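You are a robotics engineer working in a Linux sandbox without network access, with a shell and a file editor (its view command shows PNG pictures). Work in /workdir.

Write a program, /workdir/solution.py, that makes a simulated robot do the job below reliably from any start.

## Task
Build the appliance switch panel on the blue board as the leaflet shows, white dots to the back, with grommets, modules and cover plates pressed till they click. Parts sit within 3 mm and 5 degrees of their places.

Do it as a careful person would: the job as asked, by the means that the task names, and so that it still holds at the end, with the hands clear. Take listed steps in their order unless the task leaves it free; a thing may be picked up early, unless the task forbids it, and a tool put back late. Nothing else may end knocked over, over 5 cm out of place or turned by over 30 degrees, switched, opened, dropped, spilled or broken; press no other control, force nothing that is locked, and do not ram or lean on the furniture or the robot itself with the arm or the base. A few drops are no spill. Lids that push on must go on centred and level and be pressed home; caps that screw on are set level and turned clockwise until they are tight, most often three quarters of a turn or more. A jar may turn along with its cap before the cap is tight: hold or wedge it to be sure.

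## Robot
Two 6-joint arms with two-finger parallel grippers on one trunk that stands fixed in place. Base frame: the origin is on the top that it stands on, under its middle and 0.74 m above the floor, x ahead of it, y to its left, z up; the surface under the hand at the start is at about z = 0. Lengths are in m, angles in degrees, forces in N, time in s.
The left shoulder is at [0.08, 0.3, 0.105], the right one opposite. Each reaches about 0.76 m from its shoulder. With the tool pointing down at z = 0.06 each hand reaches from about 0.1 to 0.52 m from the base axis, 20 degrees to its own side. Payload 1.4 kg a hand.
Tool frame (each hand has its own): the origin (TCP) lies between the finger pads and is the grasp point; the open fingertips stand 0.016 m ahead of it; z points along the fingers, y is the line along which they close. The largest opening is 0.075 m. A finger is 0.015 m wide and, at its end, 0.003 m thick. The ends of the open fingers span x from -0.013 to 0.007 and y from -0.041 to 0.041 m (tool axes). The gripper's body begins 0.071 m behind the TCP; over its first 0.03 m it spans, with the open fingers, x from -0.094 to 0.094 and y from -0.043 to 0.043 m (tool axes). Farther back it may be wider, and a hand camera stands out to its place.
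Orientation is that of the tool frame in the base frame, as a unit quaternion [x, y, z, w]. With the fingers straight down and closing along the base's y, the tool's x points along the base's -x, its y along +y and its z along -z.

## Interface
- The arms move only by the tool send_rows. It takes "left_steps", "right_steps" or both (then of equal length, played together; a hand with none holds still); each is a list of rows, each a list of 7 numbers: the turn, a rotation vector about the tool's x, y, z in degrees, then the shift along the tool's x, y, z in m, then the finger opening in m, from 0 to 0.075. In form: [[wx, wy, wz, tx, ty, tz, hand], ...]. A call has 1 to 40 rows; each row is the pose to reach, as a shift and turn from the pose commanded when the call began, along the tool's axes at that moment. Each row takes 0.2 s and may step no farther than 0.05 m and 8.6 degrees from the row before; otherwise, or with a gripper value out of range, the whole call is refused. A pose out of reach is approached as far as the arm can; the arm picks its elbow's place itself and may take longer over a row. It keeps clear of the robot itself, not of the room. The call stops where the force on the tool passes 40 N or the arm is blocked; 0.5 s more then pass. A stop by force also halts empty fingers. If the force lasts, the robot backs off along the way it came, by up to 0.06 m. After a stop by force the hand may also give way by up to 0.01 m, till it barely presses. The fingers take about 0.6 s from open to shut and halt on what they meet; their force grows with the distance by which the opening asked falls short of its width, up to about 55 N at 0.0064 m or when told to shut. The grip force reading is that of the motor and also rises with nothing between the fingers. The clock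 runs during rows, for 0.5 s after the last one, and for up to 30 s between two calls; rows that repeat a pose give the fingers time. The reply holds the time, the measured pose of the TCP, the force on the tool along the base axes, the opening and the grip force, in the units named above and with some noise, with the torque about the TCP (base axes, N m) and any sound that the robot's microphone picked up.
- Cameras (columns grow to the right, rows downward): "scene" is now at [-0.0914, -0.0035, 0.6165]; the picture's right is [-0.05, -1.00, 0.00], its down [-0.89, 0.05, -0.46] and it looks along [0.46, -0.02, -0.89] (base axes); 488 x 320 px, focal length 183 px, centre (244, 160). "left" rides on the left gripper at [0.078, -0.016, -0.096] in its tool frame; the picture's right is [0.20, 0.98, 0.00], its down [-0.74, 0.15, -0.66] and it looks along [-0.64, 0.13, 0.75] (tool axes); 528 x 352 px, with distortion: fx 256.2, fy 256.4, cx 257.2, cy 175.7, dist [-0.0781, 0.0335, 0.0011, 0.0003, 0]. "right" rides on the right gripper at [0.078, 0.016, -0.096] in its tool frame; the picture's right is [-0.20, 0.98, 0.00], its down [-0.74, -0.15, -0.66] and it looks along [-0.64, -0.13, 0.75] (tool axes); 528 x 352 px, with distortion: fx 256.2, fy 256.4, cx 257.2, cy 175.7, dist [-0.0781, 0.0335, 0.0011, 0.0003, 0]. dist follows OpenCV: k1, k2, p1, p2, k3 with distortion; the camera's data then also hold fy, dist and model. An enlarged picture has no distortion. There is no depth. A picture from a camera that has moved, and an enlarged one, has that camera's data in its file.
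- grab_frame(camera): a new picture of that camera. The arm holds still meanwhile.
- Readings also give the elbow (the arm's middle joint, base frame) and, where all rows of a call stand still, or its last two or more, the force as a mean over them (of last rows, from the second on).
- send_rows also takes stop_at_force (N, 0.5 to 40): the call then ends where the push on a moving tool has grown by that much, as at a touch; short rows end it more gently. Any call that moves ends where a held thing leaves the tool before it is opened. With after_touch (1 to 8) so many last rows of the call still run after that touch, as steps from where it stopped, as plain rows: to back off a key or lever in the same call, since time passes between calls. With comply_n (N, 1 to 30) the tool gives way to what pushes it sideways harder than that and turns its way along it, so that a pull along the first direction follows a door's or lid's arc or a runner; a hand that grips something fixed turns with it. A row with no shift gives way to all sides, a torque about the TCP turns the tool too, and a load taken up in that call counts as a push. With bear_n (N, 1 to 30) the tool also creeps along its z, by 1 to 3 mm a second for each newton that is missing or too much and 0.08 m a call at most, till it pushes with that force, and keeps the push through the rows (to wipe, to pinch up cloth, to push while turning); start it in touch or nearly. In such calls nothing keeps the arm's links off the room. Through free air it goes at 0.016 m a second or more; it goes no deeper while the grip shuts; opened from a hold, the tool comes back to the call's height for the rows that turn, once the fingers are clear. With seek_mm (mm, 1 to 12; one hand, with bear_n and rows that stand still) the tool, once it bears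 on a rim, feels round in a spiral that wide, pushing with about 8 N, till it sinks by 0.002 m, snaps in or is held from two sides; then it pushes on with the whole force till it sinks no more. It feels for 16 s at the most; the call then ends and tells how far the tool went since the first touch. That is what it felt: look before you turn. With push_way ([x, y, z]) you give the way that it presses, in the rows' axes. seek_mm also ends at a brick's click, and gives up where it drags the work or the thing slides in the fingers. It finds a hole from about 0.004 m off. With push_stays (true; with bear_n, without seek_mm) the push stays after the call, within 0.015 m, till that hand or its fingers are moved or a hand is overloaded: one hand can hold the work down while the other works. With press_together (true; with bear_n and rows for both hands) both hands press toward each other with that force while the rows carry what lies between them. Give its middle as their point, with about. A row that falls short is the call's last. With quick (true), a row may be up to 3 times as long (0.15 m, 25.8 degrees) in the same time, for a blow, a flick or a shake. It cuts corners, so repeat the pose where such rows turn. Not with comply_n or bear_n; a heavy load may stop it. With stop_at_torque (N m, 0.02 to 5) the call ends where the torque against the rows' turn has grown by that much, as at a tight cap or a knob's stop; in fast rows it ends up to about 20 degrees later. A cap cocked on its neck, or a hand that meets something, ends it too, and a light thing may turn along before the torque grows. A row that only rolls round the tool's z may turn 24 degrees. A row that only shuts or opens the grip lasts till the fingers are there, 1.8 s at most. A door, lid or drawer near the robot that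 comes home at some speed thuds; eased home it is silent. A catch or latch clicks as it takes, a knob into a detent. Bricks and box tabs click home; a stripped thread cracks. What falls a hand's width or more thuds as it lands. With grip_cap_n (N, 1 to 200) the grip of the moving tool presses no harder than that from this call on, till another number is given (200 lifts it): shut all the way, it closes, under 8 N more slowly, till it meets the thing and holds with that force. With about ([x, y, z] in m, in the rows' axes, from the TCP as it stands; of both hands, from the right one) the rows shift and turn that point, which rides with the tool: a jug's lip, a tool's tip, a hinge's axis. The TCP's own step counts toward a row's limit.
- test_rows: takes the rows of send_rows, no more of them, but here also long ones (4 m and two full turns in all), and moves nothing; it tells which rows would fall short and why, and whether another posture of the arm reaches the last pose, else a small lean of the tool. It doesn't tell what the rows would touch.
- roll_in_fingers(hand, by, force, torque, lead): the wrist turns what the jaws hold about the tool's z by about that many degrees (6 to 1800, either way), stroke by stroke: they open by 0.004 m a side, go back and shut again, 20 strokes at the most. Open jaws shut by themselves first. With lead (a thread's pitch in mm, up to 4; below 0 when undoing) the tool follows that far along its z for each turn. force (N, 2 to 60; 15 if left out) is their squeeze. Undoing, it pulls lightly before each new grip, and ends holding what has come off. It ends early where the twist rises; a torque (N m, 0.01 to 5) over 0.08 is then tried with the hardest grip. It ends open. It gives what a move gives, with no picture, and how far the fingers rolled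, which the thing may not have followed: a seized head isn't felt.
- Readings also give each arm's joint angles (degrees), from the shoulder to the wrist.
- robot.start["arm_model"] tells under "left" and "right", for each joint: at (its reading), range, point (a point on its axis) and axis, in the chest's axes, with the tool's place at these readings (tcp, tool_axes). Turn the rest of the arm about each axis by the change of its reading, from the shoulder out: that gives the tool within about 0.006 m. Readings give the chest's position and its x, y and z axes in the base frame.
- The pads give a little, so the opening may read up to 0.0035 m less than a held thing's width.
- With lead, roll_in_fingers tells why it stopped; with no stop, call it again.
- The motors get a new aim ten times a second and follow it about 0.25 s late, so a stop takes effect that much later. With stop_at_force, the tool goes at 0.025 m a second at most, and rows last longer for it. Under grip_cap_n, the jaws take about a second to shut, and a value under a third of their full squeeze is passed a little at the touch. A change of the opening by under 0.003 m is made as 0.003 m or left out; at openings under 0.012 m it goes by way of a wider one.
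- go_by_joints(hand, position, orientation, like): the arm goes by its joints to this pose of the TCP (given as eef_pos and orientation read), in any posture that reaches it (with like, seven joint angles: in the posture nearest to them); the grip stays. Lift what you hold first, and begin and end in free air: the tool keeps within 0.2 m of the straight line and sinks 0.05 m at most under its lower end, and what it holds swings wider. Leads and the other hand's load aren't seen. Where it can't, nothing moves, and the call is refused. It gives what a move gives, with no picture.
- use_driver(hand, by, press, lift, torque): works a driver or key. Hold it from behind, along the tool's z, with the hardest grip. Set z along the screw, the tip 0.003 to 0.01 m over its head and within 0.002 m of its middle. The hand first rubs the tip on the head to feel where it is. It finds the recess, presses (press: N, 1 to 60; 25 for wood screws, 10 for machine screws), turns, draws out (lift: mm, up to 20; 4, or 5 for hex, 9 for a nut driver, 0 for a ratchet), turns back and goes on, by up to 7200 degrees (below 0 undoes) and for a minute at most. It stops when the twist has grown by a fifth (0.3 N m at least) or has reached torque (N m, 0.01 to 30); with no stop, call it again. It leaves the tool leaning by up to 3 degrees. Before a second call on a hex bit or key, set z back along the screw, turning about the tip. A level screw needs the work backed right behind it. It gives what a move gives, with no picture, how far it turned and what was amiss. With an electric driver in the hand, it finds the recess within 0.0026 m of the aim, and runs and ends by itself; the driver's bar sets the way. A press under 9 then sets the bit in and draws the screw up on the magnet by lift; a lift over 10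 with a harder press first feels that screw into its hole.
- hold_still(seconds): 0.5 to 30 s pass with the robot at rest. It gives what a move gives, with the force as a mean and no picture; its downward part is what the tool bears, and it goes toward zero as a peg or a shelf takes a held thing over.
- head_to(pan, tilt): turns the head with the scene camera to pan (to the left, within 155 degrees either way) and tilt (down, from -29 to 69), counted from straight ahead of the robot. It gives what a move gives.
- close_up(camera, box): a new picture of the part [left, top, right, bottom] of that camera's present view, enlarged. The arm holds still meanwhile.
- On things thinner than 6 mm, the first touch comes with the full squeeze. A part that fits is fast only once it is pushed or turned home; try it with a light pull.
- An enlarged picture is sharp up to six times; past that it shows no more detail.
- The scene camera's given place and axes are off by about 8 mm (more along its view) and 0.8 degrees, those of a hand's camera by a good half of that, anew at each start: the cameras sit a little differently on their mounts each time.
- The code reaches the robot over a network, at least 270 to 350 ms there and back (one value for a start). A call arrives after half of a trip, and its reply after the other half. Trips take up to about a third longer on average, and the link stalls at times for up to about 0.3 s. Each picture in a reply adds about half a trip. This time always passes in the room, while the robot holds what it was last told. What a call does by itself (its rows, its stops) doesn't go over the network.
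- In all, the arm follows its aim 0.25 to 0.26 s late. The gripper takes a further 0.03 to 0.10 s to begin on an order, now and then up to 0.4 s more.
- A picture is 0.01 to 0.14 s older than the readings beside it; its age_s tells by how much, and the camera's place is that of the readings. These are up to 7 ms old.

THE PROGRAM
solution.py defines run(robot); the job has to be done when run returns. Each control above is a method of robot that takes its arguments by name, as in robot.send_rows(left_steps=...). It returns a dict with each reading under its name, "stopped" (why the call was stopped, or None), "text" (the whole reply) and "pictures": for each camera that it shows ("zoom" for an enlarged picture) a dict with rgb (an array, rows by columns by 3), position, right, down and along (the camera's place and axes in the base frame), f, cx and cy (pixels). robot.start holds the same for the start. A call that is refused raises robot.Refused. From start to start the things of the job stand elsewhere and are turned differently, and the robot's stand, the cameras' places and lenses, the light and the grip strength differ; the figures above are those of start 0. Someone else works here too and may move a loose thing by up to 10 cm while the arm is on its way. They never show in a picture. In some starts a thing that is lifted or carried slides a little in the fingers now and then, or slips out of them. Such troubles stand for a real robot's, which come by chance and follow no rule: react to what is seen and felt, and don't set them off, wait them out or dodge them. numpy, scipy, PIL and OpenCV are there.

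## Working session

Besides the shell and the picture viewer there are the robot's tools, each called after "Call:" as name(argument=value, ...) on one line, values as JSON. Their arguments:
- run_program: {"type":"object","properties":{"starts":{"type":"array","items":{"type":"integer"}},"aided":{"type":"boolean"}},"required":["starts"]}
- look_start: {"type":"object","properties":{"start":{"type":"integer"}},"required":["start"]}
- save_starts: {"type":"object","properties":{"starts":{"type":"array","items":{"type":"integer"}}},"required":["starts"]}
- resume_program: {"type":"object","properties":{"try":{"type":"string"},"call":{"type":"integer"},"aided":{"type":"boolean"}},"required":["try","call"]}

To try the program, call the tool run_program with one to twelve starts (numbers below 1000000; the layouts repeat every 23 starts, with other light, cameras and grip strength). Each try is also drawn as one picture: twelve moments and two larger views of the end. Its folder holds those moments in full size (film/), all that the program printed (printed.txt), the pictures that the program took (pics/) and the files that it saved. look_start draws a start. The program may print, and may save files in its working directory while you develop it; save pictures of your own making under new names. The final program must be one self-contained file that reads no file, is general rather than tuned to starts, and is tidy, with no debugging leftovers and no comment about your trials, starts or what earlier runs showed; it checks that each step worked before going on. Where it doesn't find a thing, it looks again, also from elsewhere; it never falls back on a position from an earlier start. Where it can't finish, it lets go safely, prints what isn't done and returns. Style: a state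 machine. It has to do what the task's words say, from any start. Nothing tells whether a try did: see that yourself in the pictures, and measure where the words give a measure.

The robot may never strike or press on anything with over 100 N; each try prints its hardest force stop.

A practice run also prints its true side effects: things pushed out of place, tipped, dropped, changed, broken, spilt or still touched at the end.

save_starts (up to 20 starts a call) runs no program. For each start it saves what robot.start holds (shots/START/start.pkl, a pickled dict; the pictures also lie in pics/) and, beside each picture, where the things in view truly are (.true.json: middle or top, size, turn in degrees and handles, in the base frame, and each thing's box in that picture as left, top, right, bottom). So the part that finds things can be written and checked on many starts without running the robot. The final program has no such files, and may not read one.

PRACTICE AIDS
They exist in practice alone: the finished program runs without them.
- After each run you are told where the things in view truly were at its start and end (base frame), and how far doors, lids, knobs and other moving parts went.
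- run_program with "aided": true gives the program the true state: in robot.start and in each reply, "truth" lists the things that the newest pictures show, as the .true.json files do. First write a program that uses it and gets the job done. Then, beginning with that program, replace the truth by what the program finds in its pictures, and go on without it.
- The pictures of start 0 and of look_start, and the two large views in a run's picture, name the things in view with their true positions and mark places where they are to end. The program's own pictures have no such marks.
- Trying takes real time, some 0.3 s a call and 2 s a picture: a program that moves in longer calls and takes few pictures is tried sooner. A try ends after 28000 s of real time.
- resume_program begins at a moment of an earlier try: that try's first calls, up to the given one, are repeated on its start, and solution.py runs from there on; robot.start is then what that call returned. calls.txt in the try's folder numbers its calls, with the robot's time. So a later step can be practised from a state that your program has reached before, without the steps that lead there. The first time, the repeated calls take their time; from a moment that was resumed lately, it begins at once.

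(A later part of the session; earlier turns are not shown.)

View /workdir/pics/m0.png

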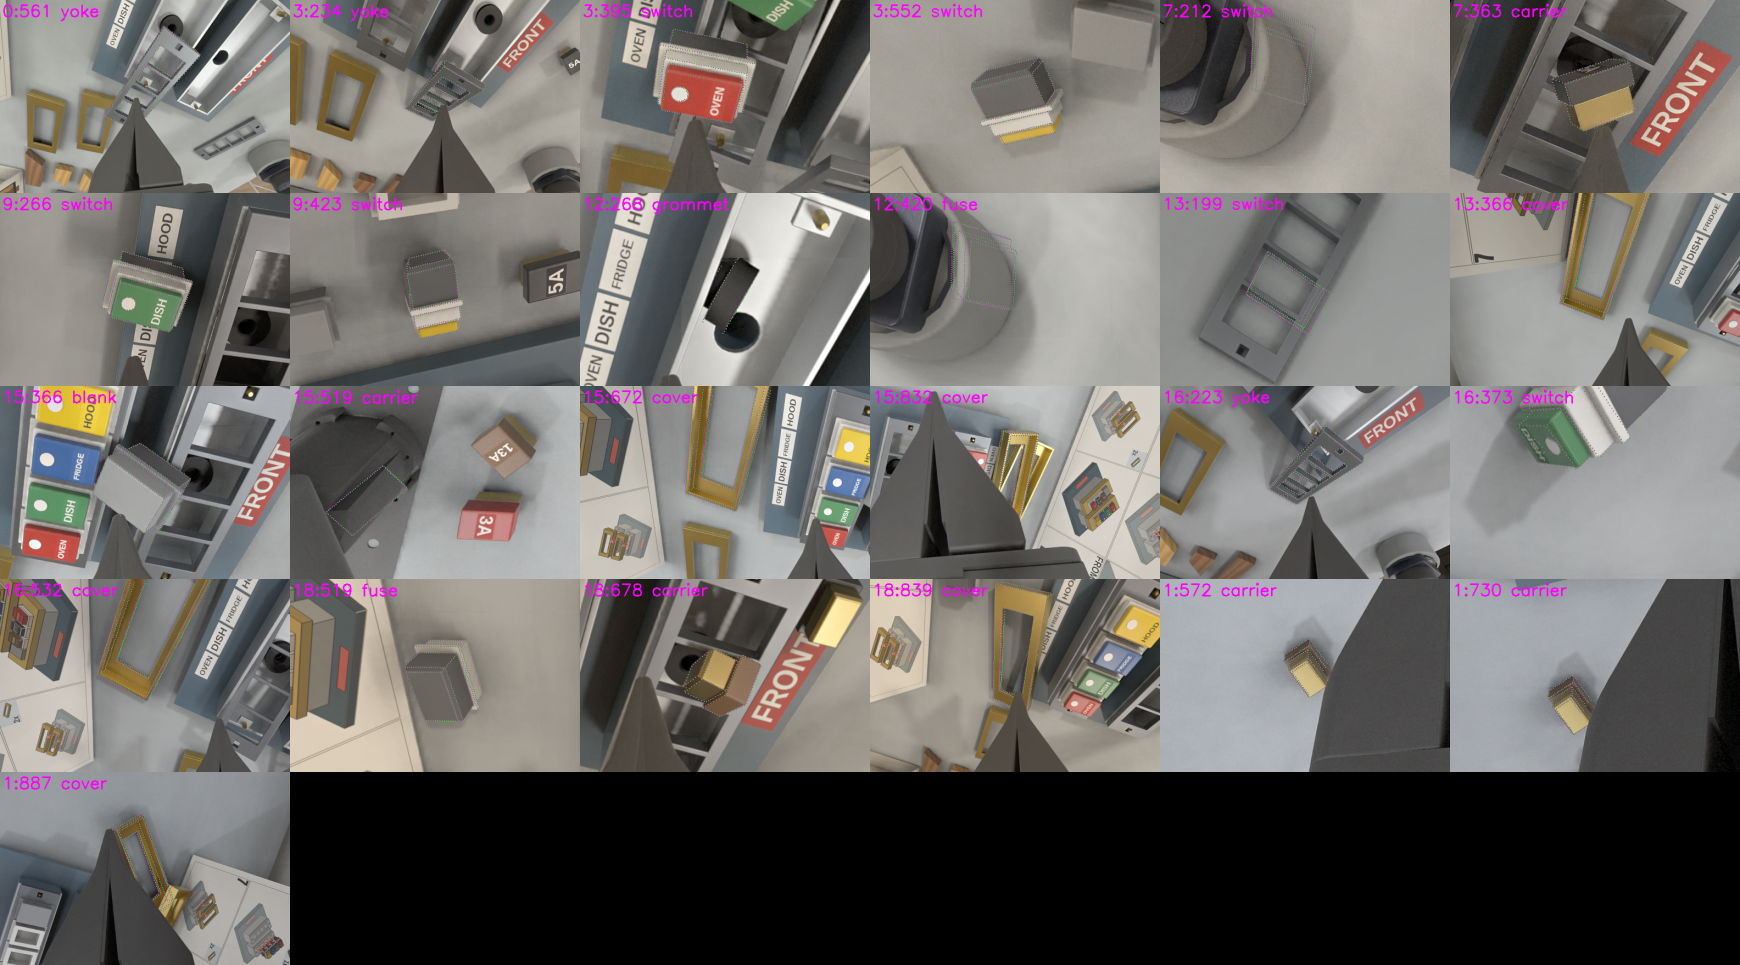

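View /workdir/pics/m1.png

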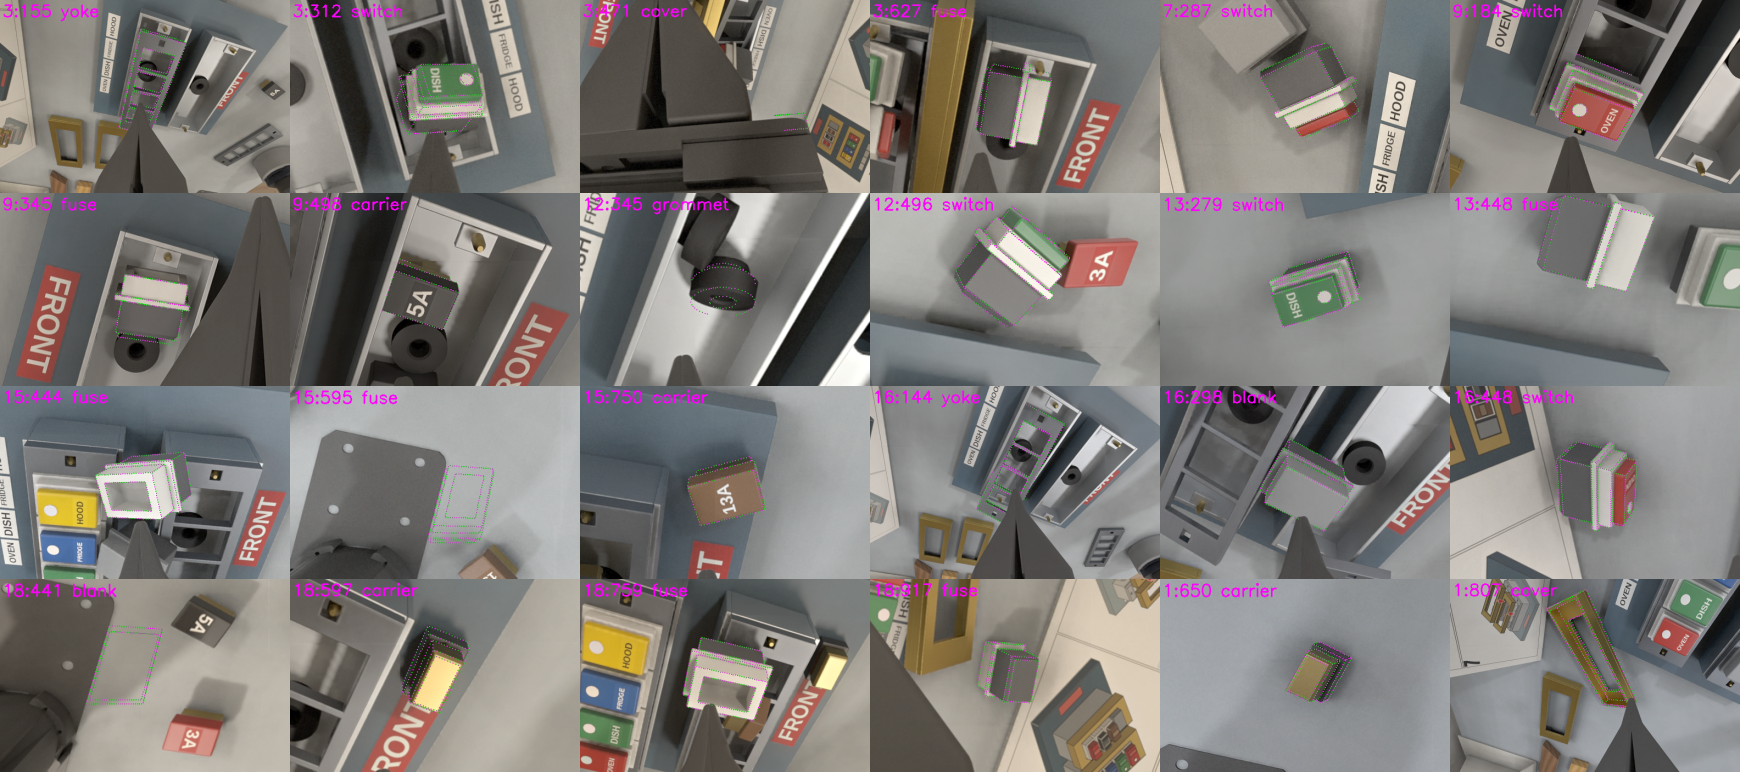

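```bash
cd /workdir; cat dev/h1.py dev/dd.py dev/lay.py dev/dbg.py dev/ev.py dev/brief.py dev/ed.py
```

```text
from dd import *
import sys
def truth_of(r,J,part,T):
    if not T: return None
    t=min(T,key=lambda t:norm(np.array(t['centre'][:2])*1e3-part.pose[:2,3])); return np.array(t['centre'])*1e3,t['tilt']
def known(view,W):
    sc=W.scene(); S=[view.samples(s,p,[x for x in sc if x[1] is not p])[:2] for s,p in sc]
    return np.concatenate([s[0] for s in S]),np.concatenate([s[1] for s in S])
tilt=lambda T:np.degrees(np.arccos(np.clip(T[2,2],-1,1)))
if __name__=='__main__':
  ims=[]
  for r in records():
    if r['what'][1]!=int(sys.argv[1]): continue
    J,part,T,P=setup(r); tr=truth_of(r,J,part,T); W=J.world; a=J.arm; sh=part.kind.shape
    if tr is None or not sh.small: continue
    C=a.camera.pose; place=apply(inv(C),tr[0]+(3,-4,5)); out=''
    wide=a.snap(); z=a.snap(apply(shift(*tr[0]),rectangle(80,80,0)))
    if not wide.shows(place[None],W.scene()[:1]).all(): continue
    for v in (wide,z):
        t0=time.time(); p=Patch(v,sh,place,known(v,W)); S=p.sightings(30); t1=time.time()
        if not S: out+=' none'; continue
        out+=' | %.2f d%.0f t%.0f'%(S[0][0],norm(apply(C@S[0][1],sh.middle)-tr[0]),tilt(C@S[0][1]))
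    M=[]
    for s,pose in S:
        cov=np.diag(spread(6,6,1.5,1.5)**2); e=inv(pose)[:3,3]-sh.middle; cov[3:,3:]+=np.outer(e,e)*.04**2; A=adjoint(shift(*sh.middle)); cov=A@cov@A.T
        m=z.match(sh,pose,cov,W.scene()); pts,nr,_=z.samples(sh,m.pose,W.scene()); M.append((m.support+p.score(pts,nr),m,s))
    M.sort(key=lambda m:-m[0])
    if not M: print(r['key'],part,out); continue
    tot,m,s=M[0]; print(r['key'],part,tr[1],out,'| best %.2f sup %.2f share %.2f rank %d d%.0f t%.0f'%(tot,m.support,m.share,[x[0] for x in S].index(s),norm(apply(C@m.pose,sh.middle)-tr[0]),tilt(C@m.pose)),'%.1f %.1f'%(t1-t0,time.time()-t1),flush=True)
    im=draw(z,[(sh,m.pose)],W.scene(),k=1); cv2.putText(im,r['key'],(4,30),0,1,(255,0,255),2); ims.append(im)
  mont(ims,6,.6)
"""the drop data set"""
from dbg import *
from t12 import mock
import core
def records(starts=(0,3,7,9,12,13,15,16,18,1),run='027'):
    G=core.__dict__
    if '_load' not in G: exec(open('/workdir/dev/rec.py').read().replace('View.__init__,View.match=_init,_match',''),G)
    for s in starts:
        L=load(f'{run}_start{s}')[1]
        for r in pickle.load(open(f'/workdir/runs/{run}_start{s}/drops.pkl','rb')):
            r['s']=s; r['L']=L; r['key']='%d:%d'%(s,r['i']); yield r
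def setup(r):
    L,i=r['L'],r['i']; P=[L[i+1+k][2]['pictures']['zoom'] for k in range(16)]; wide=L[i][2]['pictures']['zoom']
    import os; fn='/workdir/cache/big_%s.png'%r['key']; K=lambda p,k=1:np.array([[p['f']*k,0,p['cx']*k-.5],[0,p['f']*k,p['cy']*k-.5],[0,0,1]]); p0=dict(f=wide['f']*4,cx=wide['cx']*4,cy=wide['cy']*4)
    if not os.path.exists(fn):
        up=cv2.resize(wide['rgb'],None,fx=4,fy=4,interpolation=cv2.INTER_CUBIC).astype(np.float32); big=up.copy()
        for p in P:
            H=K(wide,4)@inv(K(p)); t=cv2.warpPerspective(p['rgb'].astype(np.float32),H,up.shape[1::-1],flags=cv2.INTER_CUBIC,borderMode=cv2.BORDER_REPLICATE); m=cv2.warpPerspective(np.ones(p['rgb'].shape[:2],np.float32),H,up.shape[1::-1])>.99
            lo=cv2.GaussianBlur(up,(0,0),14)/(cv2.GaussianBlur(np.where(m[...,None],t,up*(t[m].mean(0)/up[m].mean(0))).astype(np.float32),(0,0),14)+1e-3); big[m]=(t*lo)[m]
        cv2.imwrite(fn,np.clip(big,0,255).astype(np.uint8))
    big=cv2.imread(fn)
    class R:
        Refused=KeyError; calls=0
        def test_rows(s,**k): return dict(text='')
        def close_up(s,camera,box):
            s.calls+=1
            if box==[0,0,528,352]: return dict(pictures=dict(zoom=wide))
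            q=np.array(box,float).reshape(2,2); q=(q-(257.2,175.7))/256.3; q=q/(1-.078*(q**2).sum(1,keepdims=True)+.0335*(q**2).sum(1,keepdims=True)**2)*p0['f']+(p0['cx'],p0['cy']); l,t,rr,b=np.clip(np.rint(q),0,big.shape[1::-1]).astype(int).ravel(); k=528/(rr-l); h=int(round((b-t)*k)); im=cv2.resize(big[t:b,l:rr],(528,h),interpolation=cv2.INTER_AREA)
            return dict(pictures=dict(zoom=dict(rgb=im,f=p0['f']*k,cx=(p0['cx']-l)*k,cy=(p0['cy']-t)*h/(b-t))))
    J=core._load(r['job'],R()); part=J.world.things[r['what'][0]]
    for a in(J.fitter,J.helper): a.lens.lens=None
    name=[t for t in (r['truth'] or []) if core.kind_of(t['name']) is part.kind and (len(part.kind.colours)==1 or t['name'].startswith(part.colour))]
    known=[t.middle for t in J.world.things if t.found and t.kind is part.kind]
    name=[t for t in name if all(norm(np.array(t['centre'])*1e3-k)>14 for k in known)]
    return J,part,name,P
if __name__=='__main__':
    ims=[]
    for r in records():
        if r['what'][1]: continue
        J,part,T,P=setup(r)
        pass
        print(r['key'],part,part.pose[:2,3].round(),[(np.round(np.array(t['centre'])*1e3),t['tilt']) for t in T])
        im=J.arm.snap(apply(shift(*part.pose[:2,3],30),rectangle(170,170,0))).rgb.copy(); cv2.putText(im,r['key']+' '+str(part),(4,30),0,1,(255,0,255),2); ims.append(im)
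    mont(ims[:25],5,.7); mont(ims[25:],5,.7,'m2')
from dbg import *
import json
from truth import kind_of
STANDS={13:(528,-262)}
def layout(n):
    st=pickle.load(open(f'/workdir/shots/{n}/start.pkl','rb')); th={}
    for f in glob.glob(f'/workdir/shots/{n}/pics/*.true.json'):
        for t in json.load(open(f))['things']:
            k=kind_of(t['name'])
            if k: th[t['name'],tuple(t['centre'][:2])]=(k,t['name'].split()[0],shift(t['centre'][0]*1e3,t['centre'][1]*1e3)@turn(z=t['yaw']))
    class R:
        start=st
        def test_rows(**k): return dict(text='')
    J=Job(R); W=J.world
    for k,c,T in th.values():
        t=[t for t in W.missing(k) if t.colour==c or len(k.colours)==1][0]; t.attach(None,T,np.zeros(6)); t.seen=t.found=True
    W.stand.attach(None,shift(*STANDS.get(n,(W.board.pose[0,3]+225,W.board.pose[1,3]-20)))@turn(z=-90),np.zeros(6)); W.stand.seen=W.stand.found=True
    return J
def descr(G):
    return 's%d l%d a%d'%(round(heading(G))%360,round(np.arctan2(-G[:3,2]@np.r_[G[:2,0]/norm(G[:2,0]),0],-G[2,2])/DEG),round(apply(G,TIPS)[0]))
if __name__=='__main__':
  for n in map(int,sys.argv[1:]):
    J=layout(n); W=J.world; out=[]; t0=time.time()
    for s in LEAFLET:
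        C=[t for t in W.things if t not in J.fitted and t.kind is s.kind and t.colour==s.colour]; o=s.kind.name[:2]+':'; J.tries=0; J.part=C[0]
        if not any(t.found for t in C): C[0].attach(W.board,seat_of(s),np.zeros(6)); C[0].seen=C[0].found=True; J.fitted.append(C[0]); continue
        for _ in range(4):
            try: st=J.choose()
            except Setback as e: o+='NONE%s'%[np.r_[t.pose[:2,3],heading(t.pose)].round() for t in C if t.found]; J.part=[t for t in C if t.found][0]; break
            p=J.plan
            if p.on_board: o+=descr(p.grip.hold); break
            o+='%s(%s %dmm %d°) '%('L' if st is State.SWAP else 'R',descr(p.grip.hold),*apart(J.part.pose,p.goal)); J.part.attach(None,p.goal,np.zeros(6))
        out.append(o); J.part.attach(W.board,seat_of(s),np.zeros(6)); J.fitted.append(J.part)
    print(n,'%.0fs'%(time.time()-t0),' | '.join(x for x in out if not x.endswith(':s0 l0 a0')).replace(' a0','').replace('s0 ',''),flush=True)
import sys,pickle,time; sys.path.insert(0,'/workdir/dev')
from core import *
from sh import load,mont,rundir
np.set_printoptions(precision=2,suppress=True,linewidth=200)
U=np.r_[[1/DEG]*3,[1]*3]
def draw(view,items,scene=(),k=2,im=None):
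    if im is None: im=cv2.resize((255*(view.rgb/255.)**.7).astype(np.uint8),None,fx=k,fy=k,interpolation=cv2.INTER_CUBIC)
    for sh,T in items:
        P,_,_=view.samples(sh,T,[s for s in scene if s[1] is not T])
        for x,y in np.round((view.project(P)+.5)*k-.5).astype(int): im[y,x]=(255,0,255); im[y,x+1]=(0,255,0); im[y+1,x]=(255,0,255); im[y+1,x+1]=(0,255,0)
    return im
class Fake:
    def __init__(s,run): s.start,s.log=load(run); s.i=0
    def __getattr__(s,n):
        def f(**k):
            while s.log[s.i][0]!=n: s.i+=1
            s.i+=1; s.last=s.log[s.i-1][2]; return s.last
        return f
import glob
KN={k.name:k for k in KINDS+(STAND,)}
def shape_of(n): return KN[n].shape if isinstance(n,str) else hand_shape(round(n,1))
def guess_name(f):
    n=f['shape']
    if isinstance(n,str) or 'calibrate' in f['by']: return n
    return {220:'board',50:'yoke',59:'cover',34.6:'module',0:'grommet',24.5:'carrier',297:'leaflet'}.get(round(n,1),n)
KN['module']=FUSE
def fits(d):
    d=rundir(d); L=load(d.split('/')[-1])[1]; F=pickle.load(open(d+'/fits.pkl','rb')); V={}
    for f in F:
        f['pic']=list(L[f['i']][2]['pictures'].values())[0]; f['r']=Match(*f['r']); f['shape']=guess_name(f); f['sc']=[(shape_of(a),b) for a,b in f['scene']]; f['run']=d.split('/')[-1]
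    return F
def job(run,i=None):
    """the job's state at the last checkpoint up to call i"""
    import core
    G=core.__dict__
    if '_load' not in G: exec(open('/workdir/dev/rec.py').read().replace('View.__init__,View.match=_init,_match',''),G)
    C=pickle.load(open(rundir(run)+'/chk.pkl','rb')); key=[k for k in C if i is None or k[0]<=i][-1]
    class R: Refused=KeyError
    return G['_load'](C[key],R())
"""ev.py run [starts]: only the unusual lines"""
import sys,subprocess,glob,re
ss=sys.argv[2:] or sorted((d.split('start')[1] for d in glob.glob(f'/workdir/runs/{sys.argv[1]}_*')),key=int)
for s in ss:
    print('==',s); n=0
    for l in subprocess.run(['python3','brief.py',f'{sys.argv[1]}:{s}'],capture_output=True,text=True).stdout.split('\n'):
        if '<' in l or 'RELAY' in l and 'cover' not in l or 'LEFT' in l:
            l=re.sub(r'c\(o\d+ x0.0 z0.0 r0\)|\d+:rec |\d+:sea ?|\(right hand\)|>> |in row \d+ ','',l); l=re.sub(r'<(\w+): the arm was stopped on its way \(.*?\)>',r'<\1 stop>',l).replace('the held thing left the tool','LEFT-TOOL')
            n+=1
            if n<8: print(re.sub(r' +',' ',l)[:420])
"""brief.py run [from to]: compact trace"""
import sys,glob,re
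from sh import rundir
d=rundir(sys.argv[1]); out=''; a,b=(map(int,sys.argv[2:4]) if len(sys.argv)>2 else (0,99999)); i=0; prev=''
for l in open(d+'/trace.txt'):
    l=l.rstrip(); m=re.match(r'\[(\d+) t\d+\] (\w+) *(.*)',l); w=re.match(r' +(\d+) \[(.*?)\]',l)
    if m: i=int(m[1])
    if not a<=i<=b or l.startswith(('....','Not done')) or 'missing []' in l: continue
    if m:
        if m[2]=='approach': out+='\n%d %s'%(i,m[3].replace(' side 0','').replace(' lean 0',''))
        elif m[2]=='carry':
            v=[float(x) for x in re.findall(r'-?[\d.]+',m[3])]; out+=' c(o%.0f x%.1f z%.1f r%.0f)'%(v[0],v[4],v[6],max(map(abs,v[1:4])))
        elif m[2]=='release': out+=' F%.0f'%float(re.findall(r'-?[\d.]+',m[3])[-1])
        elif m[2] not in('choose','grasp','press','check'): out+=' %d:%s'%(i,m[2][:3])
        prev=m[2]
    elif w:
        v=[float(x) for x in w[2].split()]
        out+='.' if prev=='align' else ' (%.1f %.1f %.1f)'%tuple(v[3:])
    elif 'heard' in l and '|' not in l: out+=' '+l.split('heard:')[1].strip().upper()
    else: out+=' <'+re.sub(r' +',' ',l.replace('right hand out of reach, approached as far as the arm can','OOR').replace('; the commanded pose is now the measured one','')).strip()[:130]+'>'
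print(re.sub(r' +',' ',out))
def sub(f,a,b,n=1):
    p='/workdir/'+(f if '/' in f else 'src/'+f); s=open(p).read(); assert s.count(a)>=1,(f,a); assert n==0 or s.count(a)==1,('many',f,a); open(p,'w').write(s.replace(a,b))
```

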